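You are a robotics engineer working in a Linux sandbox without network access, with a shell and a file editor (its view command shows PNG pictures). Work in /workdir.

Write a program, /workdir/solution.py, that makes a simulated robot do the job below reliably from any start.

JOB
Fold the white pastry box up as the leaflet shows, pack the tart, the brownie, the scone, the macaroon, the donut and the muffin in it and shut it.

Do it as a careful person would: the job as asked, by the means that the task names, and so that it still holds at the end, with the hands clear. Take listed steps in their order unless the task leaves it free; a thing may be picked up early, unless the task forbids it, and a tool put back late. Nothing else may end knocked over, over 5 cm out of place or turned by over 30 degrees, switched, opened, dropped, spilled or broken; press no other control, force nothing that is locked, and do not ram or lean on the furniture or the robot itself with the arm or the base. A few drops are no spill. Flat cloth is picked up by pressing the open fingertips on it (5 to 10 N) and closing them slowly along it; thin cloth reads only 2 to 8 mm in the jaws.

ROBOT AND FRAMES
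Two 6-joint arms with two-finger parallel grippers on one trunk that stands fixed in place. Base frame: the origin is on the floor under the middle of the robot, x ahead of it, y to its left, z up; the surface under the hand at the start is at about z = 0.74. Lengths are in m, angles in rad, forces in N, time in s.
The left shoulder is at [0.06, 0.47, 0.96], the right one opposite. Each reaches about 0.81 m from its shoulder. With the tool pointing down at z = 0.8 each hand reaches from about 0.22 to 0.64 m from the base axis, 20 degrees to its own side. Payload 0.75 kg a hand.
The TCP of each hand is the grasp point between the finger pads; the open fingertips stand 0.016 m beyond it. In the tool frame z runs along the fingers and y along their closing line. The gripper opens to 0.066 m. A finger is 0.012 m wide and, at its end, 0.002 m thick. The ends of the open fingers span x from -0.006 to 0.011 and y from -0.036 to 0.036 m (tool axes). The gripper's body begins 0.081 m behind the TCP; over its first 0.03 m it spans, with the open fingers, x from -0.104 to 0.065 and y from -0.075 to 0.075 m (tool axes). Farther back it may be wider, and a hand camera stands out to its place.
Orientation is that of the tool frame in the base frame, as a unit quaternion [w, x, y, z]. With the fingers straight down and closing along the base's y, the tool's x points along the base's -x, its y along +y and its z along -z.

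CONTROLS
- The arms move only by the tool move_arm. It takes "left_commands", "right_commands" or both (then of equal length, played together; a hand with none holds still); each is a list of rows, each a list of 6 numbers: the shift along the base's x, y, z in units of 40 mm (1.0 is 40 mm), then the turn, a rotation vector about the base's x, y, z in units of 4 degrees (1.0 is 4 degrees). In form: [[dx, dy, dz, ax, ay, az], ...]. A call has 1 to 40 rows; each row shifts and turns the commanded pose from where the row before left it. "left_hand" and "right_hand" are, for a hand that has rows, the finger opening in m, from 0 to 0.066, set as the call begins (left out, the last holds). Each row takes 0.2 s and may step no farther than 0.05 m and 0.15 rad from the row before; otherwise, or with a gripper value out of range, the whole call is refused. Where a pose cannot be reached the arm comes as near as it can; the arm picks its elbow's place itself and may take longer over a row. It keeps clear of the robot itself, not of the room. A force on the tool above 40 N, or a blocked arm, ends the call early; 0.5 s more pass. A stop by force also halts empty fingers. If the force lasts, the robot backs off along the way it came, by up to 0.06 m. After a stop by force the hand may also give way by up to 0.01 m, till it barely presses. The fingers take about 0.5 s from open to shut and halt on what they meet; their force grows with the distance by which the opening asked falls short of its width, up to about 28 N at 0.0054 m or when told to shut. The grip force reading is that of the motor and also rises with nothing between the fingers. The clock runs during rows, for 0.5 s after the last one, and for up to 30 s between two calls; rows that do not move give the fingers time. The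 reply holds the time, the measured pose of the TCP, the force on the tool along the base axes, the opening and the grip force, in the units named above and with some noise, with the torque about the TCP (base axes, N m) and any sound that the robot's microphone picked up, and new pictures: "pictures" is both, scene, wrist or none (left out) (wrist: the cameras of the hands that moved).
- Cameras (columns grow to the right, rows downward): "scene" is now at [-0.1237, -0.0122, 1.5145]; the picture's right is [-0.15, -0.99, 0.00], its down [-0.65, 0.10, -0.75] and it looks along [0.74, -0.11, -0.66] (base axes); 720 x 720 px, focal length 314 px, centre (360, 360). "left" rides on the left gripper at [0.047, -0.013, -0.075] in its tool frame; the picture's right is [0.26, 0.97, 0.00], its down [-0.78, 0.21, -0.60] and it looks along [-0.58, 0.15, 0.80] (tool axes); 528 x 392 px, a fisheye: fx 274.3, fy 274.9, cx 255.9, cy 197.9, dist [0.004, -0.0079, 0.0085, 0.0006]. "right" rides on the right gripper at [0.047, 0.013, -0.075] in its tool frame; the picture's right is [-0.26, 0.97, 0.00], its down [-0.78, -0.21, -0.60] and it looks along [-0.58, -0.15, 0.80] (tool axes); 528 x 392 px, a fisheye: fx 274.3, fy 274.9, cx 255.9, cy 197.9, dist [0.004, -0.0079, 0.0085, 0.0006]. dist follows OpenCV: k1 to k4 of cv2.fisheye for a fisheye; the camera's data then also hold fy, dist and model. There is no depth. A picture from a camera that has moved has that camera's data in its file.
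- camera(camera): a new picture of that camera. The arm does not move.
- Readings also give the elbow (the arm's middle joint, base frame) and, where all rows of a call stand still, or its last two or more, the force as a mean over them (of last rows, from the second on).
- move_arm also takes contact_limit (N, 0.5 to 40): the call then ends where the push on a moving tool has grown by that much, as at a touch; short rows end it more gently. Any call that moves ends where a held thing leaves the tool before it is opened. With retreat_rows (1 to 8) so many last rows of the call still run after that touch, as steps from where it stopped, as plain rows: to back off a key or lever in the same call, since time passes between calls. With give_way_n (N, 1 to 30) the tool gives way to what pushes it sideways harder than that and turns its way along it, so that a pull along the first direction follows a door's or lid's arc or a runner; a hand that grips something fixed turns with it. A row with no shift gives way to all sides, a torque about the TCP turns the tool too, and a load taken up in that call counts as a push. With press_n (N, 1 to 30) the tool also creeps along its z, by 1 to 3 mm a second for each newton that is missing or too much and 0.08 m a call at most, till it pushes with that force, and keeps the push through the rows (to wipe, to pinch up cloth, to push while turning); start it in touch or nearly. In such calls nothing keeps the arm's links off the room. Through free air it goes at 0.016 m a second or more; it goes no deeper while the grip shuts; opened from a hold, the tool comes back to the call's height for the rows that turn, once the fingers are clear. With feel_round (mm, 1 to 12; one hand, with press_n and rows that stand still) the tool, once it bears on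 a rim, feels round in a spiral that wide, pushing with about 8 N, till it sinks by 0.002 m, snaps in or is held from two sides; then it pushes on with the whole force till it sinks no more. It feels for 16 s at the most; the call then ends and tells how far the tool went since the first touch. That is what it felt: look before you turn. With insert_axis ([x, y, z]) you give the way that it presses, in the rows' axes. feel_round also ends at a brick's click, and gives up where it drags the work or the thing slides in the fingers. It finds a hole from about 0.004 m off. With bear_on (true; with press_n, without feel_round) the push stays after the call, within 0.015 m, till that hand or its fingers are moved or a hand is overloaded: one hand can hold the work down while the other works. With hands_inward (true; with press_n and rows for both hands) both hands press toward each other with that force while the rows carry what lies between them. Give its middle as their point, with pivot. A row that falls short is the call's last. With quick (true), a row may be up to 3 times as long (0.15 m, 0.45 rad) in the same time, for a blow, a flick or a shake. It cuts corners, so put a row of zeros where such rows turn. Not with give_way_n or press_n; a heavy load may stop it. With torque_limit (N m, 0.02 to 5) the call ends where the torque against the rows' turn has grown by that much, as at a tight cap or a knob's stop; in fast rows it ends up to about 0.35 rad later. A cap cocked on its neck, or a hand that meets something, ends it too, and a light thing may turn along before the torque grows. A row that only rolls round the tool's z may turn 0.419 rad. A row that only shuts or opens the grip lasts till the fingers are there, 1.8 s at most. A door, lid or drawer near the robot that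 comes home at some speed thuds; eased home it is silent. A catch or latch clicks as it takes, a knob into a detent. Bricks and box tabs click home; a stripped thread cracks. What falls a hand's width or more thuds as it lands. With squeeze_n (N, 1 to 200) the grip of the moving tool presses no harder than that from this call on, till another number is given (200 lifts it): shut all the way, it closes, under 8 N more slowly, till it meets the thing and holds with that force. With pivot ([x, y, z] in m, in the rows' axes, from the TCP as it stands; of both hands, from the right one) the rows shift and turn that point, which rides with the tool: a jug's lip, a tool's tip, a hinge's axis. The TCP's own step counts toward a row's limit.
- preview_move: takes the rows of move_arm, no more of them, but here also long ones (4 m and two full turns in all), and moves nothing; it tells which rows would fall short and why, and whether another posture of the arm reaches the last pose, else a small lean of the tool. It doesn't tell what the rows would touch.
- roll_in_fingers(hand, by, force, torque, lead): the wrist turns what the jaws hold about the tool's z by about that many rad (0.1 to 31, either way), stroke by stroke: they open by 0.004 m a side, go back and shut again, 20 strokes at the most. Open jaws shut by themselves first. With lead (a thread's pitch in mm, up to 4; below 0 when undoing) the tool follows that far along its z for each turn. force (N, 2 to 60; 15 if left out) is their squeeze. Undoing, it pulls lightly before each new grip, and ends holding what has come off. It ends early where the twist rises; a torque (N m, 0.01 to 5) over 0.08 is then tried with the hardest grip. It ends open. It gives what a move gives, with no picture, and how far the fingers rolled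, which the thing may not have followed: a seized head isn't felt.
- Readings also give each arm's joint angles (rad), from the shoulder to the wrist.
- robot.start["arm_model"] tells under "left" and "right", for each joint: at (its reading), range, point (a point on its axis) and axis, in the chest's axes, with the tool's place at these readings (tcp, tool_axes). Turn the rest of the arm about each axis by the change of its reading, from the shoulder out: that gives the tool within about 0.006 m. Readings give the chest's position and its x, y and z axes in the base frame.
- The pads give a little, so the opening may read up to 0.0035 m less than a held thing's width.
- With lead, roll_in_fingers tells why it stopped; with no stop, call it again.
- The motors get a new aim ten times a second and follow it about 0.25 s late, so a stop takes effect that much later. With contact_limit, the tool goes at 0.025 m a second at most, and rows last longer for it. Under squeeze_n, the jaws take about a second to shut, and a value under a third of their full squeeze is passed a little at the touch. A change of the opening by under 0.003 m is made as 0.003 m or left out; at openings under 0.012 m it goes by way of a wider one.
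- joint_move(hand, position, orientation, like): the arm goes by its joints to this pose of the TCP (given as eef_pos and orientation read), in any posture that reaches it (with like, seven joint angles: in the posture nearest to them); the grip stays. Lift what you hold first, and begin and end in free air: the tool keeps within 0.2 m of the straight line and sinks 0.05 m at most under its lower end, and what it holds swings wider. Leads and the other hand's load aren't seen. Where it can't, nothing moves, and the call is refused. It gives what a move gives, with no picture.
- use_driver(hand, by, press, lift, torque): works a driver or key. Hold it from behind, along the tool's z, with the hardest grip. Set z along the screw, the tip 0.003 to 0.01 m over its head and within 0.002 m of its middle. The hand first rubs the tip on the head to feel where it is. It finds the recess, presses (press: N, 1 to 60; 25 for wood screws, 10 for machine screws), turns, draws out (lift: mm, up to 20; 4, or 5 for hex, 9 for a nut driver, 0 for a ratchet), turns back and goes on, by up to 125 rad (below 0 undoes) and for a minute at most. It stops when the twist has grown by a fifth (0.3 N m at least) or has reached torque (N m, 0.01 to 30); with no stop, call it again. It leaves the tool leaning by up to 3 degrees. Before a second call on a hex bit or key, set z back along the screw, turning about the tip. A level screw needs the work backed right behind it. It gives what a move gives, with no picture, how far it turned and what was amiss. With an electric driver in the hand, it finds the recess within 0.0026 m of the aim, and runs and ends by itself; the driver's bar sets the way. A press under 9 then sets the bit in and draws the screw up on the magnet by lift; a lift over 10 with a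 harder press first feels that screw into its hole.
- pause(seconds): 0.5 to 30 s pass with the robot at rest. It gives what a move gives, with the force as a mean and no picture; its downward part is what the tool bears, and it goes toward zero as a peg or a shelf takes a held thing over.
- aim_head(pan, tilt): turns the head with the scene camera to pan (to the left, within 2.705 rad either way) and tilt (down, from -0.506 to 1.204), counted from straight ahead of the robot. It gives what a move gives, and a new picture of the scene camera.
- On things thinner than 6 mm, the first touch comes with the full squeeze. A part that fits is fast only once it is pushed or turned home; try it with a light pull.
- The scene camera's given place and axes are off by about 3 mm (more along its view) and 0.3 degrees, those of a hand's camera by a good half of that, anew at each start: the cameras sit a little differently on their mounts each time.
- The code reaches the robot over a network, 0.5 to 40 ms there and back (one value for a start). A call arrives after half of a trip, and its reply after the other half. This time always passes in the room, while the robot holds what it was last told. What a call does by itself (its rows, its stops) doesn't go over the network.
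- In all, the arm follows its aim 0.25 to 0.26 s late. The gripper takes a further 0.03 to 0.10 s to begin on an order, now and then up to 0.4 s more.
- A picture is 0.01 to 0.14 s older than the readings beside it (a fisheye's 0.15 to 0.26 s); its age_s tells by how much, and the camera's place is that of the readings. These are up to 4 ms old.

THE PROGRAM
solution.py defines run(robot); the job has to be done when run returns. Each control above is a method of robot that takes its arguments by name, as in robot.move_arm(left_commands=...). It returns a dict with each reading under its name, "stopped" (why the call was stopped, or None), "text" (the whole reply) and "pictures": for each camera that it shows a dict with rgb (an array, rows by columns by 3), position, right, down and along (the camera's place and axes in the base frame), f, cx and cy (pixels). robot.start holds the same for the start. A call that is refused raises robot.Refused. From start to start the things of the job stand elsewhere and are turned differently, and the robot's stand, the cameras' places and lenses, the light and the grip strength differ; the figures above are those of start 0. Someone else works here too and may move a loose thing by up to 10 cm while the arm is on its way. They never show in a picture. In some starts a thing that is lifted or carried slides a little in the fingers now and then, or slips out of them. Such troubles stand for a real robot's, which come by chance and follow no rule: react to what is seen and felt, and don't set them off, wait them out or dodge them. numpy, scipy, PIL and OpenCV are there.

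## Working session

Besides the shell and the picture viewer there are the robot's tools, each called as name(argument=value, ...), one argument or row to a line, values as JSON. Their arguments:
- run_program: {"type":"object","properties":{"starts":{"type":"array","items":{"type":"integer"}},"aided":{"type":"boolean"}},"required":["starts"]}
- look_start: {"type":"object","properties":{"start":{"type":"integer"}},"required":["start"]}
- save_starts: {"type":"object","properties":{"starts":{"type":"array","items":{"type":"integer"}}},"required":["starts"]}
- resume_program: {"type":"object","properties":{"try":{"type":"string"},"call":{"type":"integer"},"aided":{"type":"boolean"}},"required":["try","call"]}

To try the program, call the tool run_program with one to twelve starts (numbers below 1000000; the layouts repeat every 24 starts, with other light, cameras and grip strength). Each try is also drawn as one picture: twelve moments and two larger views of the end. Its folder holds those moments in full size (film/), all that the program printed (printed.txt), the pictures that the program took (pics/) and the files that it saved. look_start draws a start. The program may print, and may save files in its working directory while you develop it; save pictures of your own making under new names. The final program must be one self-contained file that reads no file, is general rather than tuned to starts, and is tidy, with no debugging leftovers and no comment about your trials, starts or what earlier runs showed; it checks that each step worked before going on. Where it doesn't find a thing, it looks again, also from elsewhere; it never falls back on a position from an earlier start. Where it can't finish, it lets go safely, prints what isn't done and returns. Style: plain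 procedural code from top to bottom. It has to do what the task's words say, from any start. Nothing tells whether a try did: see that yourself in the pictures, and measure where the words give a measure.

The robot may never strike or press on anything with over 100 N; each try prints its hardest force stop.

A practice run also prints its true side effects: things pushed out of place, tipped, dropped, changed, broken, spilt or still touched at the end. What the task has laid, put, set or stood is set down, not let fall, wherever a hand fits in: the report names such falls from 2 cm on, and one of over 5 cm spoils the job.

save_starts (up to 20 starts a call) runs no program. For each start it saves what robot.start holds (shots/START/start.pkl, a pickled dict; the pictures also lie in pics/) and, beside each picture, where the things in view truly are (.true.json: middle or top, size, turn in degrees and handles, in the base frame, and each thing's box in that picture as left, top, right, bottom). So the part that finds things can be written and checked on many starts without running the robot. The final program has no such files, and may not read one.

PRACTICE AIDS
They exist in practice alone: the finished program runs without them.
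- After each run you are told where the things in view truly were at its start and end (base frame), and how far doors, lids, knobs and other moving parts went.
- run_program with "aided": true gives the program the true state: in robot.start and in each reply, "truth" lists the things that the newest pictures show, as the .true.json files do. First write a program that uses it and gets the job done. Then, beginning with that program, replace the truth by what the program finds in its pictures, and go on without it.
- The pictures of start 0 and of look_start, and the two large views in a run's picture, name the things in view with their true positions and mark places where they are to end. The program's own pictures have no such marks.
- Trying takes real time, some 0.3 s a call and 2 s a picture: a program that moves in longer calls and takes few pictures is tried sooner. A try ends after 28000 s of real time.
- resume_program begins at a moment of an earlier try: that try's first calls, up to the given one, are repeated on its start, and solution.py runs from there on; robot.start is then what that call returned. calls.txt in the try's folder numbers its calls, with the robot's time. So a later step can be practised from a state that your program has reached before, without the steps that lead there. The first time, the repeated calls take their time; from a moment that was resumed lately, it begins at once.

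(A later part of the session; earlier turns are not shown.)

```bash
cd /workdir; ls; ls dev; wc -l dev/p[0-9]_*.py dev/dbg.py; cat mk.sh mke.sh st.sh last.sh l2.sh sv.sh
```

```text
an_cal.py
an_f.py
an_id.py
an_k.py
an_k2.py
an_k3.py
blank_mosaic.npy
cam.py
dev
dev_old
fing.py
fit0.py
g1.py
l2.sh
last.sh
ld.py
mk.sh
mke.sh
montage.py
pics
runs
shots
solution.py
st.sh
start0
sv.sh
t_past.py
t_plan.py
t_plot.py
t_room.py
t_vis.py
t_wp.py
top.py
true_pose.pkl
truthfit.py
wv.sh
base.py
dbg.py
e1.py
e10.py
e11.py
e12.py
e13.py
e14.py
e15.py
e16.py
e17.py
e18.py
e19.py
e2.py
e20.py
e21.py
e22.py
e23.py
e24.py
e25.py
e26.py
e27.py
e28.py
e3.py
e4.py
e5.py
e6.py
e7.py
e8.py
e9.py
kin.py
p1_core.py
p2_model.py
p3_room.py
p4_move.py
p5_plan.py
p6_hold.py
p7_fold.py
p8_lid.py
p9_pack.py
state.py
x4_plan.py
x5_hold.py
x6_fold.py
x7_lid.py
   193 dev/p1_core.py
   374 dev/p2_model.py
   147 dev/p3_room.py
   230 dev/p4_move.py
   244 dev/p5_plan.py
   247 dev/p6_hold.py
   368 dev/p7_fold.py
   226 dev/p8_lid.py
   422 dev/p9_pack.py
   138 dev/dbg.py
  2589 total
#!/bin/bash
cd /workdir/dev; cat "$@" > /workdir/solution.py
#!/bin/bash
./mk.sh $(cd dev; ls p[0-9]_*.py) dbg.py state.py "$@"
#!/bin/bash
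# st.sh run_dir call -> dev/state.py
python - "$1" "$2" <<'P'
import sys,base64,glob
f=glob.glob(f'/workdir/runs/{sys.argv[1]}*/state_{sys.argv[2]}.pkl')[0]
open('/workdir/dev/state.py','w').write('BLOB=%r\n'%base64.b64encode(open(f,'rb').read()).decode())
print(f)
P
#!/bin/bash
# usage: last.sh [first line] [last line] [width]
d=$(ls -d /workdir/runs/* | tail -1); grep -v '^\.\?$' $d/printed.txt | sed -n "${1:-1},${2:-400}p" | sed "s/BOX\[/B[/; s/, 0.741\]/]/" | grep -v "^ *$" | cut -c1-${3:-170}
#!/bin/bash
./last.sh ${1:-1} ${2:-400} 900 | sed -E 's/\| [-+]?(side|front ear|back ear|front|inner|wall top)=[0-9]+ //g' | cut -c1-${3:-200}
#!/bin/bash
# sv.sh run camera first last cols [crop l t r b] [scale]
python - "$@" <<'P'
import sys,glob
from PIL import Image
a=sys.argv[1:]
fs=sorted(glob.glob(f'/workdir/runs/{a[0]}*/pics/*_{a[1]}.png'),key=lambda f:int(f.split('/')[-1].split('_')[0]))[int(a[2]):int(a[3]) or None]
cols=int(a[4]); crop=tuple(map(int,a[5:9])) if len(a)>8 else None; sc=float(a[9]) if len(a)>9 else (float(a[5]) if len(a)==6 else 1)
ims=[Image.open(f).convert('RGB') for f in fs]
ims=[im.crop(crop) if crop else im for im in ims]
w,h=int(ims[0].size[0]*sc),int(ims[0].size[1]*sc)
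m=Image.new('RGB',(w*cols,h*((len(ims)+cols-1)//cols)))
for i,im in enumerate(ims): m.paste(im.resize((w,h),Image.LANCZOS),(w*(i%cols),h*(i//cols)))
m.save('/workdir/pics/m.png'); print([f.split('/')[-1] for f in fs])
P
```

```bash
cd /workdir; cat dev/p1_core.py dev/p4_move.py
```

```text
"""Fold the white pastry box, pack the six pastries and shut the lid."""
from itertools import product

import cv2
import numpy as np
from scipy.ndimage import map_coordinates
from scipy.optimize import least_squares
from scipy.spatial.transform import Rotation

HANDS = ('left', 'right')
TABLE = 0.74
CARD = 0.0015
UP = np.array([0.0, 0.0, 1.0])

state = {}


class Mishap(Exception):
    """A step went wrong and may be tried again."""


class GiveUp(Exception):
    """A step cannot be finished; the text says which."""


# ---------------------------------------------------------------- geometry

def turn(axis, degrees):
    return cv2.Rodrigues(unit(axis) * np.radians(degrees))[0]


def about_z(a):
    c, s = np.cos(a), np.sin(a)
    return np.array([[c, -s, 0.0], [s, c, 0.0], [0.0, 0.0, 1.0]])


def about_y(a):
    c, s = np.cos(a), np.sin(a)
    return np.array([[c, 0.0, s], [0.0, 1.0, 0.0], [-s, 0.0, c]])


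def rotvec(matrix):
    return Rotation.from_matrix(matrix).as_rotvec()


def from_rotvec(vector):
    return Rotation.from_rotvec(vector).as_matrix()


def unit(v):
    v = np.asarray(v, float)
    return v / np.maximum(np.linalg.norm(v, axis=-1, keepdims=True), 1e-12)


def other(hand):
    return HANDS[1 - HANDS.index(hand)]


def wrap(angle):
    return (angle + np.pi) % (2 * np.pi) - np.pi


# ---------------------------------------------------------------- arm kinematics

SHOULDER = {'left': np.array([0.06, 0.47, 0.96]), 'right': np.array([0.06, -0.47, 0.96])}
JOINT_SIGN = {'left': np.array([-1, 1, 1, -1, 1, -1]), 'right': np.ones(6)}
UPPER_ARM, ELBOW_BEND, FOREARM, WRIST_TO_TCP = 0.30594, 0.1974, 0.3, 0.1998
JOINT_LOW = np.array([-3.0, -1.78, 0.2, -3.0, -1.8, -3.0])
JOINT_HIGH = np.array([3.0, 1.17, 3.05, 3.0, 2.15, 3.0])


def chain(hand, q):
    """Tool position and axes, and a point on and the direction of each joint's axis."""
    waist = about_z(q[0])
    shoulder = SHOULDER[hand]
    elbow = shoulder + UPPER_ARM * (waist @ about_y(q[1] + ELBOW_BEND))[:, 2]
    forearm = waist @ about_y(q[1] + q[2])
    wrist = elbow + FOREARM * forearm[:, 2]
    rolled = forearm @ about_z(q[3])
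    tool = rolled @ about_y(q[4]) @ about_z(q[5])
    points = np.array([shoulder, shoulder, elbow, wrist, wrist, wrist])
    axes = np.array([waist[:, 2], waist[:, 1], waist[:, 1], forearm[:, 2], rolled[:, 1], tool[:, 2]])
    return wrist + WRIST_TO_TCP * tool[:, 2], tool, points, axes


def forward(hand, q):
    return chain(hand, q)[:2]


def jacobian(hand, q):
    tcp, _, points, axes = chain(hand, q)
    return np.vstack([np.cross(axes, tcp - points).T, axes.T])


def inverse(hand, tcp, tool, near=None):
    """Joint angles for a pose; the wrist is bent the way that lies nearest to `near`."""
    w = tcp - WRIST_TO_TCP * tool[:, 2] - SHOULDER[hand]
    d = min(np.linalg.norm(w), UPPER_ARM + FOREARM - 1e-5)
    lean = np.arctan2(np.hypot(w[0], w[1]), w[2])
    a = np.arccos((UPPER_ARM ** 2 + d * d - FOREARM ** 2) / (2 * UPPER_ARM * d))
    b = np.arccos((FOREARM ** 2 + d * d - UPPER_ARM ** 2) / (2 * FOREARM * d))
    waist, shoulder = np.arctan2(w[1], w[0]), lean - a - ELBOW_BEND
    m = (about_z(waist) @ about_y(lean + b)).T @ tool
    q = np.array([waist, shoulder, lean + b - shoulder, np.arctan2(m[1, 2], m[0, 2]),
                  np.arccos(np.clip(m[2, 2], -1, 1)), np.arctan2(m[2, 1], -m[2, 0])])
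    if near is None:
        return q
    options = [near + wrap(x - near) for x in (q, q + [0, 0, 0, np.pi, -2 * q[4], np.pi])]
    return min(options, key=lambda x: np.abs(x - near).sum())


def gravity_torque(hand, q):
    _, tool, points, axes = chain(hand, q)
    shoulder, elbow, wrist = points[0], points[2], points[3]
    weights = ((7.8, 0.4 * shoulder + 0.6 * elbow, 2), (2.9, 0.6 * elbow + 0.4 * wrist, 3),
               (4.9, 0.15 * elbow + 0.85 * wrist, 4), (7.8, wrist + 0.1 * tool[:, 2], 6))
    torque = np.zeros(6)
    for weight, centre, joints in weights:
        arm = centre - points[:joints]
        torque[:joints] += weight * (arm[:, 0] * axes[:joints, 1] - arm[:, 1] * axes[:joints, 0])
    return torque


def read_joints(reply, hand):
    w, x, y, z = reply[hand + '_orientation']
    near = np.array(reply[hand + '_joint angles'])[[0, 1, 3, 4, 5, 6]] * JOINT_SIGN[hand]
    return inverse(hand, np.array(reply[hand + '_eef_pos']), Rotation.from_quat([x, y, z, w]).as_matrix(), near)


# ---------------------------------------------------------------- cameras

def make_view(reply, camera):
    picture = reply['pictures'][camera]
    view = {'camera': camera, 'rgb': picture['rgb'].astype(np.float32),
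            'focal': np.array([picture['f'], picture.get('fy', picture['f'])]),
            'centre': np.array([picture['cx'], picture['cy']]),
            'dist': picture.get('dist'),
            'pos': np.array(picture['position']),
            'axes': np.array([picture['right'], picture['down'], picture['along']]),
            'joints': {hand: read_joints(reply, hand) for hand in HANDS},
            'opening': {hand: reply[hand + '_grip_width'] for hand in HANDS}}
    view['given'] = (view['pos'], view['axes'])
    return view


def to_pixels(view, points):
    c = (np.asarray(points) - view['pos']) @ view['axes'].T
    if view['dist'] is None:
        return view['centre'] + view['focal'] * c[..., :2] / np.maximum(c[..., 2:], 1e-3)
    r = np.maximum(np.hypot(c[..., 0], c[..., 1]), 1e-9)
    t = np.minimum(np.arctan2(r, c[..., 2]), 1.6)
    k = view['dist']
    bent = t * (1 + t ** 2 * (k[0] + t ** 2 * (k[1] + t ** 2 * (k[2] + t ** 2 * k[3]))))
    return view['centre'] + view['focal'] * c[..., :2] * (bent / r)[..., None]


def to_rays(view, pixels):
    n = (np.asarray(pixels, float) - view['centre']) / view['focal']
    if view['dist'] is None:
        return unit(np.concatenate([n, np.ones_like(n[..., :1])], -1)) @ view['axes']
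    bent = np.maximum(np.linalg.norm(n, axis=-1, keepdims=True), 1e-9)
    k, t = view['dist'], bent
    for _ in range(6):
        t = bent / (1 + t ** 2 * (k[0] + t ** 2 * (k[1] + t ** 2 * (k[2] + t ** 2 * k[3]))))
    return np.concatenate([n / bent * np.sin(t), np.cos(t)], -1) @ view['axes']


def on_level(view, pixels, z):
    rays = to_rays(view, pixels)
    return view['pos'] + rays * (z - view['pos'][2]) / np.minimum(rays[..., 2:], -1e-3)


def sample(image, pixels, order=1):
    return map_coordinates(image, [pixels[..., 1], pixels[..., 0]], order=order)


def picture_normals(view, points, along, outward):
    """Pixels of edge points, and unit normals of the edges in the picture that point outward."""
    pixels = to_pixels(view, points)
    normals = unit(to_pixels(view, points + 0.0005 * along) - pixels)[:, ::-1] * [1, -1]
    side = ((to_pixels(view, points + 0.0005 * outward) - pixels) * normals).sum(1)
    return pixels, normals * np.where(side < 0, -1, 1)[:, None]


def peak(scores, offsets):
    """Place and height of the highest score of each row, and whether it lies inside the row."""
    best = scores.argmax(1)
    k = np.clip(best, 1, scores.shape[1] - 2)
    rows = np.arange(len(k))
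    before, here, after = scores[rows, k - 1], scores[rows, k], scores[rows, k + 1]
    bend = np.minimum(before - 2 * here + after, -1e-6)
    return offsets[k] + np.clip(0.5 * (before - after) / bend, -1, 1) * (offsets[1] - offsets[0]), here, best == k

# ---------------------------------------------------------------- moving the arms
# The joints sag and stick. Each command is therefore led by the sag, and by the friction band
# in the direction of travel; both are trimmed from what free moves really did.

SAG = np.array([0.0, 0.0038, 0.0017, 0.0, 0.02, 0.0])
BAND_FIXED = np.array([0.0025, 0.004, 0.007, 0.0025, 0.0025, 0.0025])
BAND_PER_LOAD = np.array([0.0, 0.002, 0.0, 0.0, 0.0, 0.0])
STIFFNESS = np.array([150.0, 265.0, 230.0, 50.0, 130.0, 20.0])
TIP = np.array([0.004, 0.0, 0.016])
OPEN = 0.066


def start_arms(robot):
    state['robot'], state['reply'], state['arm'], state['clicks'] = robot, robot.start, {}, 0
    for hand in HANDS:
        state['arm'][hand] = {'q': read_joints(robot.start, hand), 'opening': OPEN, 'holds': None, 'trim': np.zeros((6, 2)),
                              'doubt': np.tile(np.diag([0.004 ** 2, 0.002 ** 2]), (6, 1, 1))}
        state['arm'][hand]['doubt'][1, 1, 1] = 0.004 ** 2
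        forget_aim(hand)


def forget_aim(hand):
    """After a stop the robot holds each arm where it is; the command is then known only roughly."""
    arm = state['arm'][hand]
    arm['aim'] = forward(hand, arm['q'] - 0.85 * SAG * gravity_torque(hand, arm['q']))
    arm['goal'], arm['push'], arm['exact'] = pose_now(hand), np.zeros(6), False
    arm['trim'][:, 0] = 0
    arm['doubt'][:, 0, 0] += 0.006 ** 2


def fix_aim(hand):
    """Give a hand in free air its present command anew, so that this is known exactly."""
    arm = state['arm'][hand]
    x, y, z, w = Rotation.from_matrix(arm['aim'][1]).as_quat()
    take_reply(state['robot'].joint_move(hand=hand, position=arm['aim'][0].tolist(), orientation=[w, x, y, z],
                                         like=list(state['reply'][hand + '_joint angles'])))
    arm['goal'], arm['exact'] = pose_now(hand), True
    arm['trim'][:, 0] = 0
    arm['doubt'][:, 0, :] = arm['doubt'][:, :, 0] = 0
    arm['doubt'][:, 0, 0] = 0.004 ** 2


def pose_now(hand):
    return true_pose(hand, state['arm'][hand]['q'])


def tip_now(hand, point=TIP):
    tcp, tool = pose_now(hand)
    return tcp + tool @ point


def tool_axes(heading, toward=None, lean=0.0):
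    """Fingers down with the camera facing `heading` (rad), then tipped by `lean` degrees toward a direction."""
    tool = about_z(heading) @ np.diag([-1.0, 1.0, -1.0])
    return tool if not lean else turn(np.cross(toward, UP), lean) @ tool


def tip_pose(place, tool, point=TIP):
    """The pose that puts a point of the tool at a place."""
    return np.asarray(place) - tool @ point, tool


def fill_in(start, poses, step, degrees):
    rows = []
    for tcp, tool in poses:
        swing = rotvec(tool @ start[1].T)
        tip0, tip1 = start[0] + start[1] @ TIP, tcp + tool @ TIP
        n = max(1, int(np.ceil(max(np.linalg.norm(tip1 - tip0) / step, np.degrees(np.linalg.norm(swing)) / degrees) - 1e-6)))
        for k in range(1, n + 1):
            rows.append(tip_pose(tip0 + (tip1 - tip0) * k / n, from_rotvec(swing * k / n) @ start[1]))
        start = (tcp, tool)
    return rows


def pressing(force, point=TIP, way=-UP):
    """A push of so many newtons along a direction, given at a point of the tool."""
    return np.r_[force * np.asarray(way, float), point]


def push_torque(hand, q, push):
    lever = forward(hand, q)[1] @ push[3:]
    return jacobian(hand, q).T @ np.r_[push[:3], np.cross(lever, push[:3])]


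def sag_and_band(hand, q, torque=0.0):
    load, trim = gravity_torque(hand, q), state['arm'][hand]['trim']
    band = BAND_FIXED + BAND_PER_LOAD * np.abs(load - torque) + trim[:, 1]
    return trim[:, 0] - SAG * load + torque / STIFFNESS, np.maximum(band, 0.001)


def plan_rows(hand, poses, push):
    """Rows that make the arm pass through the poses while its push changes to `push`;
    and for each row its joints, travel sides and aim."""
    arm = state['arm'][hand]
    q, aim = arm['q'], arm['aim']
    lead, band = sag_and_band(hand, q, push_torque(hand, q, arm['push']))
    side = np.clip((inverse(hand, *aim, q) - q - lead) / band, -1, 1)
    plan = []
    for k, (tcp, tool) in enumerate(poses):
        wanted = joints_for(hand, tcp, tool, q)
        side = np.clip(side + (wanted - q) / (0.004 if push[:3].any() else 0.0015), -1, 1)
        q = wanted
        share = min(1.0, (k + 1) / min(3, len(poses)))
        lead, band = sag_and_band(hand, q, share * push_torque(hand, q, push) + (1 - share) * push_torque(hand, q, arm['push']))
        target = forward(hand, q + lead + side * band)
        shift, swing = target[0] - aim[0], rotvec(target[1] @ aim[1].T)
        scale = min(1.0, 0.048 / max(np.linalg.norm(shift), 1e-9), 0.145 / max(np.linalg.norm(swing), 1e-9))
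        row = np.round(np.r_[shift / 0.04, np.degrees(swing) / 4] * scale, 3)
        aim = (aim[0] + row[:3] * 0.04, from_rotvec(np.radians(row[3:] * 4)) @ aim[1])
        plan.append((row.tolist(), q, side, aim))
    return plan


def learn_friction(hand, wanted, side):
    arm = state['arm'][hand]
    for j in np.flatnonzero(np.abs(side) > 0.9):
        h = np.array([1.0, side[j]])
        gain = arm['doubt'][j] @ h / (h @ arm['doubt'][j] @ h + 0.004 ** 2)
        arm['trim'][j] += gain * np.clip(wanted[j] - arm['q'][j], -0.03, 0.03)
        arm['doubt'][j] -= np.outer(gain, h @ arm['doubt'][j])


def take_reply(reply):
    state['reply'] = reply
    state['clicks'] += reply['text'].count('click')
    for hand in HANDS:
        if hand + '_eef_pos' in reply:
            state['arm'][hand]['q'] = read_joints(reply, hand)
    return reply


def move(paths, grip=None, push=None, step=0.022, degrees=5.0, touching=(), wait=0, look=False, **options):
    """Take the hands in `paths` through their poses. `push` holds what hands press with, `touching`
    names others that may bear on something."""
    push = {hand: (push or {}).get(hand, np.zeros(6)) for hand in paths}
    poses = {hand: fill_in(state['arm'][hand]['goal'], path, step, degrees) for hand, path in paths.items()}
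    count = max(len(p) for p in poses.values()) + wait + (1 if look else 0)
    poses = {hand: p + p[-1:] * (count - len(p)) for hand, p in poses.items()}
    plans = {hand: plan_rows(hand, p, push[hand]) for hand, p in poses.items()}
    for hand, opening in (grip or {}).items():
        options[hand + '_hand'] = state['arm'][hand]['opening'] = opening
    for first in range(0, count, 40):
        last = min(first + 40, count)
        rows = {hand + '_commands': [entry[0] for entry in plan[first:last]] for hand, plan in plans.items()}
        reply = take_reply(state['robot'].move_arm(pictures='wrist' if look and last == count else 'none', **rows, **options))
        for hand, plan in plans.items():
            arm = state['arm'][hand]
            arm['aim'], arm['goal'], arm['push'] = plan[last - 1][3], poses[hand][last - 1], push[hand]
            arm['doubt'][:, 0, 0] += 0.0007 ** 2 + 0.003 ** 2 * min(1.0, np.abs(plan[last - 1][1] - plan[first][1])[:3].sum())
        if reply['stopped']:
            take_stop(paths)
            rest = {hand: p[min(range(first, last), key=lambda k: distance_to(hand, p[k])):] for hand, p in poses.items()}
            return move(rest, None, push, step, degrees, touching, 0, look, **options)
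        if 'out of reach' in reply['text']:
            touching = HANDS
            for hand in paths:
                state['arm'][hand]['exact'] = False
                if distance_to(hand, state['arm'][hand]['goal']) > 0.025:
                    forget_aim(hand)
                    raise Mishap('a pose was out of reach')
    for hand, plan in plans.items():
        if hand not in touching and not push[hand][:3].any():
            learn_friction(hand, *plan[-1][1:3])


def distance_to(hand, pose):
    tcp, tool = pose_now(hand)
    return np.linalg.norm(tcp - pose[0]) + 0.05 * np.linalg.norm(tool - pose[1])


def take_stop(moved):
    """Card that leaves the jaws stops the robot and does no harm: a hand that held the box down presses again.
    Any other stop is a mishap."""
    before = {hand: dict(state['arm'][hand]) for hand in HANDS}
    for hand in HANDS:
        forget_aim(hand)
    if 'left the tool' not in state['reply']['stopped'] or any(before[hand]['holds'] == 'pastry' for hand in HANDS):
        raise Mishap(state['reply']['stopped'])
    for hand in HANDS:
        if hand not in moved and before[hand]['push'][:3].any():
            move({hand: [before[hand]['goal']]}, push={hand: before[hand]['push']}, step=0.004, wait=2)


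def shift_aim(hand, shifts, **options):
    """Plain rows: the command shifts by these vectors, with nothing added for sag or friction."""
    rows = [np.round(np.r_[np.asarray(shift) / 0.04, 0, 0, 0], 3).tolist() for shift in shifts]
    arm = state['arm'][hand]
    reply = take_reply(state['robot'].move_arm(**{hand + '_commands': rows}, **options))
    arm['aim'], arm['goal'] = (arm['aim'][0] + np.sum(rows, 0)[:3] * 0.04, arm['aim'][1]), pose_now(hand)
    arm['opening'] = options.get(hand + '_hand', arm['opening'])
    if reply['stopped']:
        take_stop([hand])


def set_jaws(hand, opening, squeeze=200, rows=3):
    shift_aim(hand, np.zeros((rows, 3)), squeeze_n=squeeze, **{hand + '_hand': opening})


def jaws(hand):
    return state['reply'][hand + '_grip_width'], state['reply'][hand + '_finger_force']


def is_pressing(hand):
    return bool(state['arm'][hand]['push'][:3].any())


def snapshot(camera):
    reply = dict(state['reply'], **state['robot'].camera(camera=camera))
    return make_view(take_reply(reply), camera)


def box_point(x, y, z=0.0):
    """A place given in the box frame, z from the table."""
    box = state['x'][BOX]
    return about_z(box[2]) @ [x, y, z] + [box[0], box[1], TABLE]


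def box_way(x, y, z=0.0):
    return about_z(state['x'][BOX[2]]) @ np.array([x, y, z], float)


def in_box(place):
    box = state['x'][BOX]
    return (np.asarray(place) - [box[0], box[1], TABLE]) @ about_z(box[2])


def box_heading(degrees):
    return state['x'][BOX[2]] + np.radians(degrees)
```

```bash
cd /workdir; cat dev/p5_plan.py
```

```text
# ---------------------------------------------------------------- reach and clearance

REST = {'left': (0.27, 0.43, 1.03), 'right': (0.27, -0.43, 1.03)}


def posture(hand, tcp, tool):
    """For many poses at once: the wrist's reach, the waist's and the shoulder's angle, and the forearm's axes as rows."""
    w = tcp - WRIST_TO_TCP * tool[..., 2] - SHOULDER[hand]
    reach, waist = np.linalg.norm(w, axis=-1), np.arctan2(w[..., 1], w[..., 0])
    slope, crook = np.arctan2(np.hypot(w[..., 0], w[..., 1]), w[..., 2]), np.arccos(np.minimum(reach / 0.605, 1))
    c, s, up, out = np.cos(waist), np.sin(waist), np.cos(slope + crook), np.sin(slope + crook)
    axes = np.stack([up * c, up * s, -out, -s, c, 0 * s, out * c, out * s, up], -1)
    return reach, waist, slope - crook - ELBOW_BEND, axes.reshape(*reach.shape, 3, 3)


def strain(hand, tcp, tool):
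    """How near poses are to the arm's limits: 0 is easy, over 1 is not to be used."""
    reach, waist, shoulder, forearm = posture(hand, tcp, tool)
    m = forearm @ tool
    roll, bend = np.arctan2(m[..., 1, 2], m[..., 0, 2]), np.arccos(np.clip(m[..., 2, 2], -1, 1))
    spin = np.arctan2(m[..., 2, 1], -m[..., 2, 0])
    terms = [(reach - 0.52) / 0.072, (0.24 - reach) / 0.08, (0.6 - bend) / 0.35, (bend - 1.75) / 0.3,
             (np.abs(roll) - 1.9) / 0.8, (np.abs(spin) - 2.2) / 0.65, (np.abs(waist) - 1.7) / 0.5, (shoulder - 0.93) / 0.2]
    return np.maximum(np.max(terms, 0), 0)


def arm_balls(hand, tcp, tool, opening):
    """Centres and radii of balls that cover the fingers (the first eight, from the tips up), the hand and the forearm."""
    balls = [(x, s * (opening / 2 + y), z, r) for x, y, z, r in
             ((0.003, 0.003, 0.006, 0.007), (0.001, 0.007, -0.009, 0.012), (-0.001, 0.011, -0.03, 0.017),
              (-0.003, 0.016, -0.058, 0.027)) for s in (1, -1)]
    balls += [(0.0, y, -0.097, 0.025) for y in (-0.058, -0.029, 0.0, 0.029, 0.058)]
    balls += [(-0.05, 0.0, -0.115, 0.028), (-0.08, 0.0, -0.108, 0.031), (0.04, 0.0, -0.097, 0.026)]
    balls = np.array(balls + [(0.0, 0.0, z, 0.042) for z in (-0.135, -0.17, -WRIST_TO_TCP)])
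    centres = tcp[..., None, :] + balls[:, :3] @ np.swapaxes(tool, -1, -2)
    forearm = centres[..., -1:, :] - np.linspace(0.06, FOREARM, 5)[:, None] * posture(hand, tcp, tool)[3][..., 2:, :]
    return np.concatenate([centres, forearm], -2), np.r_[balls[:, 3], np.full(5, 0.045)]


def stacked(poses):
    return np.array([pose[0] for pose in poses]), np.array([pose[1] for pose in poses])


def swept_balls(hand, poses, opening):
    centres, radii = arm_balls(hand, *stacked(poses), opening)
    return centres.reshape(-1, 3), np.tile(radii, len(poses))


def standing_arm(hand):
    return arm_balls(hand, *state['arm'][hand]['goal'], state['arm'][hand]['opening'])


def gaps_to_each(balls, things):
    """The clearance of sets of balls from each of some other balls."""
    squares = (balls[0] ** 2).sum(-1)[..., None] + (things[0] ** 2).sum(-1)[..., None, :] - 2 * balls[0] @ np.swapaxes(things[0], -1, -2)
    return (np.sqrt(np.maximum(squares, 0)) - balls[1][:, None] - things[1]).min(-2)


def gap_between(balls, things):
    return gaps_to_each(balls, things).min(-1, initial=1.0)


def gap_to_room(balls):
    """Clearance of a hand's body from the table, and of the whole arm from the platform and the leaflet."""
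    centres, radii = balls
    table = (centres[..., 6:, 2] - radii[6:] - TABLE).min(-1)
    platform = np.linalg.norm(np.maximum(centres[..., [0, 2]] - [PLATFORM_FRONT, PLATFORM_TOP], 0), axis=-1)
    return np.minimum(table, (np.minimum(platform, gap_to_leaflet(centres) - 0.006) - radii).min(-1))


def frames_with(degrees):
    """The panels' frames, with some creases at other angles than they have now."""
    angles = state['x'][CREASES].copy()
    for name, angle in degrees.items():
        angles[HINGES.index(name)] = np.radians(angle)
    return panel_frames(state['x'][BOX], angles)


def family(name):
    """A panel and all that hang on it."""
    return [name] + [n for child in PANELS if PANELS[child][0] == name for n in family(child)]


def card_points(part='floor', degrees=()):
    """Points on the edges of a panel and of all that hang on it, and on the face of the lid."""
    frames, edges = frames_with(dict(degrees)), np.flatnonzero(np.isin(MARKS['panel'], family(part)))[::3]
    face = np.array([(x, y, 0.0) for x in (-0.06, -0.02, 0.02, 0.06) for y in (0.2, 0.24, 0.28, 0.32)])
    return np.vstack([place_marks(frames, edges), face @ frames['lid'][0].T + frames['lid'][1]])


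def standing_card():
    points = card_points()
    points = points[points[:, 2] > TABLE + 0.02]
    return points, np.zeros(len(points))


def pastry_balls(places):
    centres = np.reshape(places, (-1, 3)) * [1, 1, 0] + (TABLE + 0.006) * UP
    return centres, np.full(len(centres), PASTRY_RADIUS)


def places_of(pastries):
    return [pastry['at'] for pastry in pastries]


def loose_pastries():
    return pastry_balls(places_of(state['loose']))


def packed_pastries():
    return pastry_balls([box_point(*slot) for slot in state['packed']])


def joined(*sets):
    return np.vstack([balls[0] for balls in sets]), np.concatenate([balls[1] for balls in sets])


# ---------------------------------------------------------------- needs
# A need lists the ways in which a hand could do a step: for each option a few telling poses,
# kept in the box frame so that they can be judged for other places of the box too.

def need(hand, options, poses_of, dislike, opening=OPEN, keep_off=None):
    options = list(options)
    tcp, tool = stacked([stacked(poses_of(*option)) for option in options])
    centres, radii = arm_balls(hand, tcp, tool, opening)
    keep_off = keep_off or pastry_balls([])
    return {'hand': hand, 'options': options, 'tcp': in_box(tcp), 'tool': about_z(-state['x'][BOX[2]]) @ tool, 'opening': opening,
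            'dislike': np.array([dislike(*option) for option in options]), 'keep off': (in_box(keep_off[0]), keep_off[1]),
            'crowding': (0.016 - gap_between((centres[..., :-5, :], radii[:-5]), keep_off).min(1)) / 0.016}


def need_poses(wanted, box):
    spin = about_z(box[2])
    return wanted['tcp'] @ spin.T + [box[0], box[1], TABLE], spin @ wanted['tool']


def troubles(wanted, box, avoid=None):
    """For each option how near it comes to the limits (over 1 is too near), and which pastries are in its way."""
    tcp, tool = need_poses(wanted, box)
    balls = arm_balls(wanted['hand'], tcp, tool, wanted['opening'])
    tips = balls[0][..., :2, :]
    overhang = np.where(tips[..., 2] < TABLE + 0.013, (0.022 - within_table(tips)) / 0.012, 0).max(-1)
    forearm = (balls[0][..., -5:, :] - [box[0], box[1], TABLE]) @ about_z(box[2]), balls[1][-5:]
    terms = [strain(wanted['hand'], tcp, tool), (0.025 - gap_to_room(balls)) / 0.02, overhang,
             (0.025 - gap_between(forearm, wanted['keep off'])) / 0.025]
    if avoid is not None:
        terms.append((0.05 - gap_between(balls, avoid)) / 0.035)
    trouble = np.maximum(np.max(terms, (0, 2)), wanted['crowding'])
    if 'lid' in wanted:
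        lid = wanted['lid'] @ about_z(box[2]).T + [box[0], box[1], TABLE]
        trouble = np.maximum(trouble, (0.025 - gap_to_room((lid, np.zeros(lid.shape[1])))) / 0.02)
    return trouble, gaps_to_each(balls, loose_pastries()).min(1) < 0.006


def cost_of(trouble, limit):
    return np.minimum(trouble, 2.0) ** 2 + 6 * (trouble > limit)


def weigh(wanted, box, avoid=None, limit=1.0):
    """The best option's number, cost and trouble, and the pastries in its way."""
    trouble, blocked = troubles(wanted, box, avoid)
    cost = cost_of(trouble, limit) + wanted['dislike']
    best = (cost + blocked.sum(1)).argmin()
    return best, cost[best], trouble[best], blocked[best]


def choose(wanted, avoid=None):
    """The best option as the box lies now, or None if none will do."""
    best, _, trouble, blocked = weigh(wanted, state['x'][BOX], avoid)
    return wanted['options'][best] if trouble <= 1 and not blocked.any() else None


# ---------------------------------------------------------------- ways through free air

def raised(pose, height):
    """The pose lifted till the lowest part of the hand is at least `height` over the table."""
    centres, radii = arm_balls('left', *pose, OPEN)
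    lowest = min((centres[:19, 2] - radii[:19]).min(), (pose[0] + pose[1] @ TIP)[2])
    return pose[0] + UP * max(0.0, TABLE + height - lowest), pose[1]


def route(hand, pose, height, retreat):
    """Poses that lead up, across by the joints over all that stands in the way, and to just over the given pose.
    On the way across, the waist swings outward by `retreat`."""
    start = raised(state['arm'][hand]['goal'], height)
    first, last = inverse(hand, *start, state['arm'][hand]['q']), inverse(hand, *raised(pose, height))
    count = int((np.abs(last - first).max() + 2 * retreat) / 0.1) + 1
    outward = np.array([retreat if hand == 'left' else -retreat, 0, 0, 0, 0, 0])
    steps = [first + (last - first) * t + outward * min(1, 4 * t, 4 - 4 * t) for t in np.linspace(0, 1, count + 1)]
    tcp, tool = stacked([raised(forward(hand, q), height) for q in steps])
    lifts = np.arange(0, 0.25, 0.015)
    balls = arm_balls(hand, tcp[:, None] + lifts[:, None] * UP, np.repeat(tool[:, None], len(lifts), 1), OPEN)
    gaps = np.minimum(gap_to_room(balls), gap_between(balls, standing_card()))
    lift = np.pad(lifts[np.minimum(gaps, 0.018).argmax(1)], 1)
    return list(zip(tcp + np.max([lift[:-2], lift[1:-1], lift[2:]], 0)[:, None] * UP, tool))


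def rest_pose(hand):
    return np.array(REST[hand]), tool_axes(0.0)


def is_idle(hand):
    return not is_pressing(hand) and not state['arm'][hand]['holds']


def travel(hand, pose, height=0.07, **options):
    """Take a hand through free air to a pose, by a way that keeps clear of the other arm."""
    if not state['arm'][hand]['exact']:
        move({hand: [raised(state['arm'][hand]['goal'], height)]})
        fix_aim(hand)
    avoid, best = standing_arm(other(hand)), (-np.inf, None)
    for retreat, extra in ((0, 0), (0.2, 0), (0, 0.08), (0.4, 0), (0.4, 0.08), (0.7, 0.08)):
        poses = route(hand, pose, height + extra, retreat)
        gaps = gap_between(arm_balls(hand, *stacked(poses), OPEN), avoid)
        best = max(best, (gaps.min(), poses), key=lambda b: b[0])
        if gaps.min() >= min(0.04, gaps[0], gaps[-1]):
            break
    move({hand: best[1] + [pose]}, step=0.04, degrees=8.0, **options)


def rest(hand):
    if is_pressing(hand):
        lift_off(hand)
    if np.linalg.norm(state['arm'][hand]['goal'][0] - REST[hand]) > 0.02:
        travel(hand, rest_pose(hand))


def make_way(hand, pose):
    """Send the other hand to its rest if it has nothing to do and stands near this pose."""
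    if is_idle(other(hand)) and gap_between(arm_balls(hand, *pose, OPEN), standing_arm(other(hand))) < 0.15:
        rest(other(hand))


def lift_off(hand, height=0.03):
    tcp, tool = state['arm'][hand]['goal']
    move({hand: [(tcp + 0.004 * UP, tool)]}, step=0.002, touching=(hand,))
    move({hand: [(tcp + height * UP, tool)]})


def draw_back(hand, distance, **options):
    tcp, tool = state['arm'][hand]['goal']
    move({hand: [(tcp - distance * tool[:, 2], tool)]}, step=0.012, **options)
```

```bash
cd /workdir; cat dev/p6_hold.py
```

```text
# ---------------------------------------------------------------- keeping the box in sight

def set_creases(degrees, spread=0.07):
    for name, angle in degrees.items():
        reset([CREASE[name]], np.radians(angle), spread)


def crease_angle(name):
    return np.degrees(state['x'][CREASE[name]])


def look_over(moved=0.01):
    """Fit the box to a new picture of the scene camera, searching widely if it is not where it was."""
    view = snapshot('scene')
    loosen(BOX, [moved, moved, 4 * moved])
    count, share = fit_view(view, (8, 5, 3, 2, 2))
    if share < 0.7:
        near = view['fit']
        loosen(BOX, [0.1, 0.1, 0.4])
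        found, wide = fit_view(view, (5, 3, 2, 2), search_box(view))
        view['fit'] = view['fit'] if wide > share + 0.1 and found > count else near
    accept(view)
    return view


def look_close(hand):
    """Fit the box to the picture that came with the hand's last move, after a look from above."""
    view, before = make_view(state['reply'], hand), state['x'][BOX].copy()
    look_over()
    loosen(BOX, [0.004, 0.004, 0.016])
    count, share = fit_view(view, (16, 10, 6, 4, 3, 2))
    if count >= 15 and share > 0.4:
        accept(view)
    if np.abs((state['x'][BOX] - before) / [0.025, 0.025, 0.2]).max() > 1:
        raise Mishap('the box has been moved')


def approach(hand, pose, opening, **options):
    """Travel to a pose beside the work and look from there."""
    make_way(hand, pose)
    travel(hand, pose, grip={hand: opening}, squeeze_n=200, look=True, **options)
    look_close(hand)


def judge(hand, candidates):
    """Which of some sets of crease angles the hand's last picture bears out; returns its number."""
    view, best = make_view(state['reply'], hand), (-np.inf, None, None)
    mine = np.isin(MARKS['panel'], [panel for name in candidates[0] for panel in family(name)])
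    look_over()
    loosen(BOX, [0.004, 0.004, 0.016])
    for number, degrees in enumerate(candidates):
        set_creases(degrees, 0.1)
        count = fit_view(view, (12, 8, 5, 3, 2))[0]
        best = max(best, (count + 2 * (view['met'] & mine).sum() - (view['wanted'] & mine).sum(), number, view['fit']),
                   key=lambda b: b[0])
    accept({'fit': best[2]})
    return best[1]


# ---------------------------------------------------------------- holding and sliding the box

FRONT_HOLDS = [(x, -0.182) for x in (0, 0.03, -0.03, 0.06, -0.06)]
FLOOR_HOLDS = [(x, y) for y in (0.02, 0.045, 0.07) for x in (0, 0.025, -0.025)]
DRAG_HOLDS = [(0, y) for y in (0, 0.03, -0.03, 0.06, -0.06)]


def lowest_corner(tool, y):
    """The corner of a fingertip that meets a level surface first."""
    slope = np.clip(-tool[2, 0] / 0.05, -1, 1)
    return np.array([0.004 + 0.005 * slope, y, 0.016])


def outward_heading(hand, place):
    return np.arctan2(place[1] - SHOULDER[hand][1], place[0] - SHOULDER[hand][0])


def hold_pose(place, heading, lean):
    """Both open fingertips stand on a place, given in the box frame."""
    tool = tool_axes(box_heading(heading), about_z(box_heading(heading))[:, 0], lean)
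    return tip_pose(box_point(*place), tool, lowest_corner(tool, 0.0))


def hold_need(hand, places, poses_of=lambda pose: [pose]):
    def dislike(place, heading, lean):
        swing = wrap(box_heading(heading) - outward_heading(hand, box_point(*place)))
        return 0.03 * places.index(place) + 0.3 * swing ** 2 + ((lean - 38) / 70) ** 2

    headings = range(-135, 16, 15) if hand == 'left' else range(0, 121, 15)
    return need(hand, product(places, headings, (5, 15, 24, 32, 39, 46)), lambda *o: poses_of(hold_pose(*o)), dislike,
                OPEN, joined(standing_card(), packed_pastries()))


def hold(hand, pose, force=18):
    make_way(hand, pose)
    travel(hand, (pose[0] + 0.012 * UP, pose[1]), grip={hand: OPEN}, squeeze_n=200)
    move({hand: [pose]}, push={hand: pressing(force, lowest_corner(pose[1], 0.0))}, step=0.004, wait=1)


def hold_for(worker, poses, opening, places):
    """Have the other hand hold the box down at one of the places, clear of the worker's poses."""
    hand, avoid = other(worker), swept_balls(worker, poses, opening)
    if is_pressing(hand):
        if state['held at'] in places and gap_between(standing_arm(hand), avoid) > 0.025:
            return
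        lift_off(hand)
    wanted = hold_need(hand, places)
    best, _, trouble, _ = weigh(wanted, state['x'][BOX], avoid)
    if trouble > 1.2:
        raise Mishap('the other hand finds no place to hold the box')
    pose, state['held at'] = hold_pose(*wanted['options'][best]), wanted['options'][best][0]
    if is_pressing(worker):
        lift_off(worker)
    if gap_between(arm_balls(hand, *raised(pose, 0.06), OPEN), standing_arm(worker)) < 0.03:
        rest(worker)
    hold(hand, pose)


def carried_along(pose, change):
    """Where a pose goes when the box shifts and turns by `change`."""
    middle, swing = box_point(0, 0), about_z(change[2])
    return swing @ (pose[0] - middle) + middle + [change[0], change[1], 0], swing @ pose[1]


def drag_box(target):
    """Slide the box to a new pose under two fingertips, leg by leg."""
    for _ in range(5):
        change = np.r_[target[:2] - state['x'][BOX[:2]], wrap(target[2] - state['x'][BOX[2]])]
        if np.abs(change / [0.007, 0.009, 0.035]).max() < 1:
            return
        change *= min(1.0, 0.6 / max(abs(change[2]), 1e-6))
        for hand in HANDS:
            option = choose(hold_need(hand, DRAG_HOLDS, lambda pose: [pose, carried_along(pose, change)]))
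            if option is not None:
                break
        else:
            raise Mishap('no hand can slide the box')
        pose = hold_pose(*option)
        poses = [carried_along(pose, share * change) for share in np.linspace(0.1, 1, 10)]
        rest(other(hand))
        hold(hand, pose, 10)
        move({hand: poses}, push={hand: pressing(10, lowest_corner(pose[1], 0.0), 0.3 * unit(poses[-1][0] - pose[0]) - UP)},
             step=0.01, degrees=3)
        state['x'][BOX] += change
        lift_off(hand, 0.07)
        look_over()


# ---------------------------------------------------------------- making room for a step

def moved_points(points, boxes):
    """Points given in the box frame, for each of many poses of the box."""
    c, s = np.cos(boxes[..., 2:]), np.sin(boxes[..., 2:])
    x, y = boxes[..., :1] + c * points[:, 0] - s * points[:, 1], boxes[..., 1:2] + s * points[:, 0] + c * points[:, 1]
    return np.stack([x, y, 0 * x + points[:, 2] + TABLE], -1)


def box_clearance(boxes, lifts_lid):
    """How well the box keeps on the table and off the leaflet and the platform at these poses; under 0 will not do."""
    card = in_box(card_points())[::2]
    placed = moved_points(card, boxes)
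    floor = moved_points(np.array([(*corner, 0.0) for corner in PANELS['floor'][3]]), boxes)
    platform = np.where(lifts_lid | (card[:, 2] > 0.02), placed[..., 0] - PLATFORM_FRONT - 0.008, 1.0)
    return np.minimum(within_table(floor).min(-1) + 0.02, np.minimum(gap_to_leaflet(placed) - 0.014, platform).min(-1))


def lies_on_card(place):
    return hidden_by_box({'pos': place - 0.1 * UP}, frames_with({}), place[None], 0.0)[0]


def swept_places(paths, places, margin=0.0):
    """At which of some places the card would push a pastry on each of these paths, or bears it already."""
    card, centres = in_box(card_points()), pastry_balls(places)[0]
    card, gaps = card[card[:, 2] < 0.04][::2], np.zeros(paths.shape[:2] + (len(centres),))
    for k in range(paths.shape[1]):
        gaps[:, k] = np.linalg.norm(moved_points(card, paths[:, k])[:, :, None, :2] - centres[:, :2], axis=-1).min(1)
    gaps -= PASTRY_RADIUS + margin
    pushed = (gaps[:, 1:-1].min(1) < np.minimum(0.002, gaps[:, 0] - 0.003)) | (gaps[:, -1] < 0.006)
    return pushed | np.array([lies_on_card(centre) for centre in centres], bool)


def best_place(needs, lifts_lid, stuck):
    """The way to the pose of the box that suits these needs best, and the pastries that are in the way there.
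    Those marked as stuck cannot be moved."""
    now, fees = state['x'][BOX].copy(), np.where(stuck, 12.0, 1.2)
    grid = np.meshgrid(np.arange(0.28, 0.53, 0.0125), np.arange(-0.04, 0.33, 0.02), np.radians(np.arange(-12, 49, 5)))
    boxes = np.vstack([now, np.stack(grid, -1).reshape(-1, 3)])
    boxes = boxes[box_clearance(boxes, lifts_lid) >= 0]
    paths = now + np.linspace(0, 1, 6)[:, None] * (boxes - now)[:, None]
    paths = paths[box_clearance(paths[:, 1:-1], False).min(1) > min(0.0, box_clearance(now, False)) - 0.012]
    if not len(paths):
        raise Mishap('there is no room for the box')
    swept, way = swept_places(paths, places_of(state['loose'])), np.linalg.norm((paths[:, -1] - now) * [1, 1, 0.1], axis=1)
    toll = 0.4 * (way > 0) + 1.5 * way
    bound = toll + swept @ fees
    for wanted in needs:
        for k in np.flatnonzero(bound < bound.min() + 24):
            trouble = np.maximum(strain(wanted['hand'], *need_poses(wanted, paths[k, -1])).max(1), wanted['crowding'])
            bound[k] += (cost_of(trouble, 0.88) + wanted['dislike']).min()
    best = (np.inf, None, None)
    for k in np.argsort(bound)[:400]:
        if bound[k] >= best[0]:
            break
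        weighed = [weigh(wanted, paths[k, -1], limit=0.88) for wanted in needs]
        blocked = np.any([swept[k]] + [entry[3] for entry in weighed], 0)
        best = min(best, (toll[k] + blocked @ fees + sum(entry[1] for entry in weighed), k, blocked), key=lambda b: b[0])
    return paths[best[1]], best[2]


def in_the_way(needs, path, places):
    """At which places a pastry would hinder the box on this path, or the hands at its end."""
    hindering = swept_places(path[None], places, 0.008)[0]
    for wanted in needs:
        tcp, tool = (part[weigh(wanted, path[-1], limit=0.88)[0]] for part in need_poses(wanted, path[-1]))
        hindering |= gaps_to_each(arm_balls(wanted['hand'], tcp, tool, wanted['opening']), pastry_balls(places)).min(0) < 0.014
    return hindering


def make_room(needs, lifts_lid=False):
    """Slide the box to where the hands can meet these needs; pastries in the way are set aside first."""
    let_go()
    find_pastries()
    stuck = np.zeros(len(state['loose']), bool)
    for _ in range(14):
        path, blocked = best_place(needs, lifts_lid, stuck)
        if not (blocked & ~stuck).any():
            break
        spots = free_spots()
        if set_aside([state['loose'][k] for k in np.flatnonzero(blocked)], spots, in_the_way(needs, path, spots), (0.38, -0.26)):
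            find_pastries()
            stuck = np.zeros(len(state['loose']), bool)
        else:
            stuck |= blocked
    if blocked.any():
        raise Mishap('pastries stay in the way')
    drag_box(path[-1])


def settle(*needs, lifts_lid=False):
    """The best option for the first need; room is made first if one of the needs cannot be met as things lie."""
    if any(choose(wanted) is None for wanted in needs) or box_clearance(state['x'][BOX], lifts_lid) < -0.008:
        make_room(needs, lifts_lid)
    option = choose(needs[0])
    if option is None:
        raise Mishap('the hands cannot reach the work')
    return option
```

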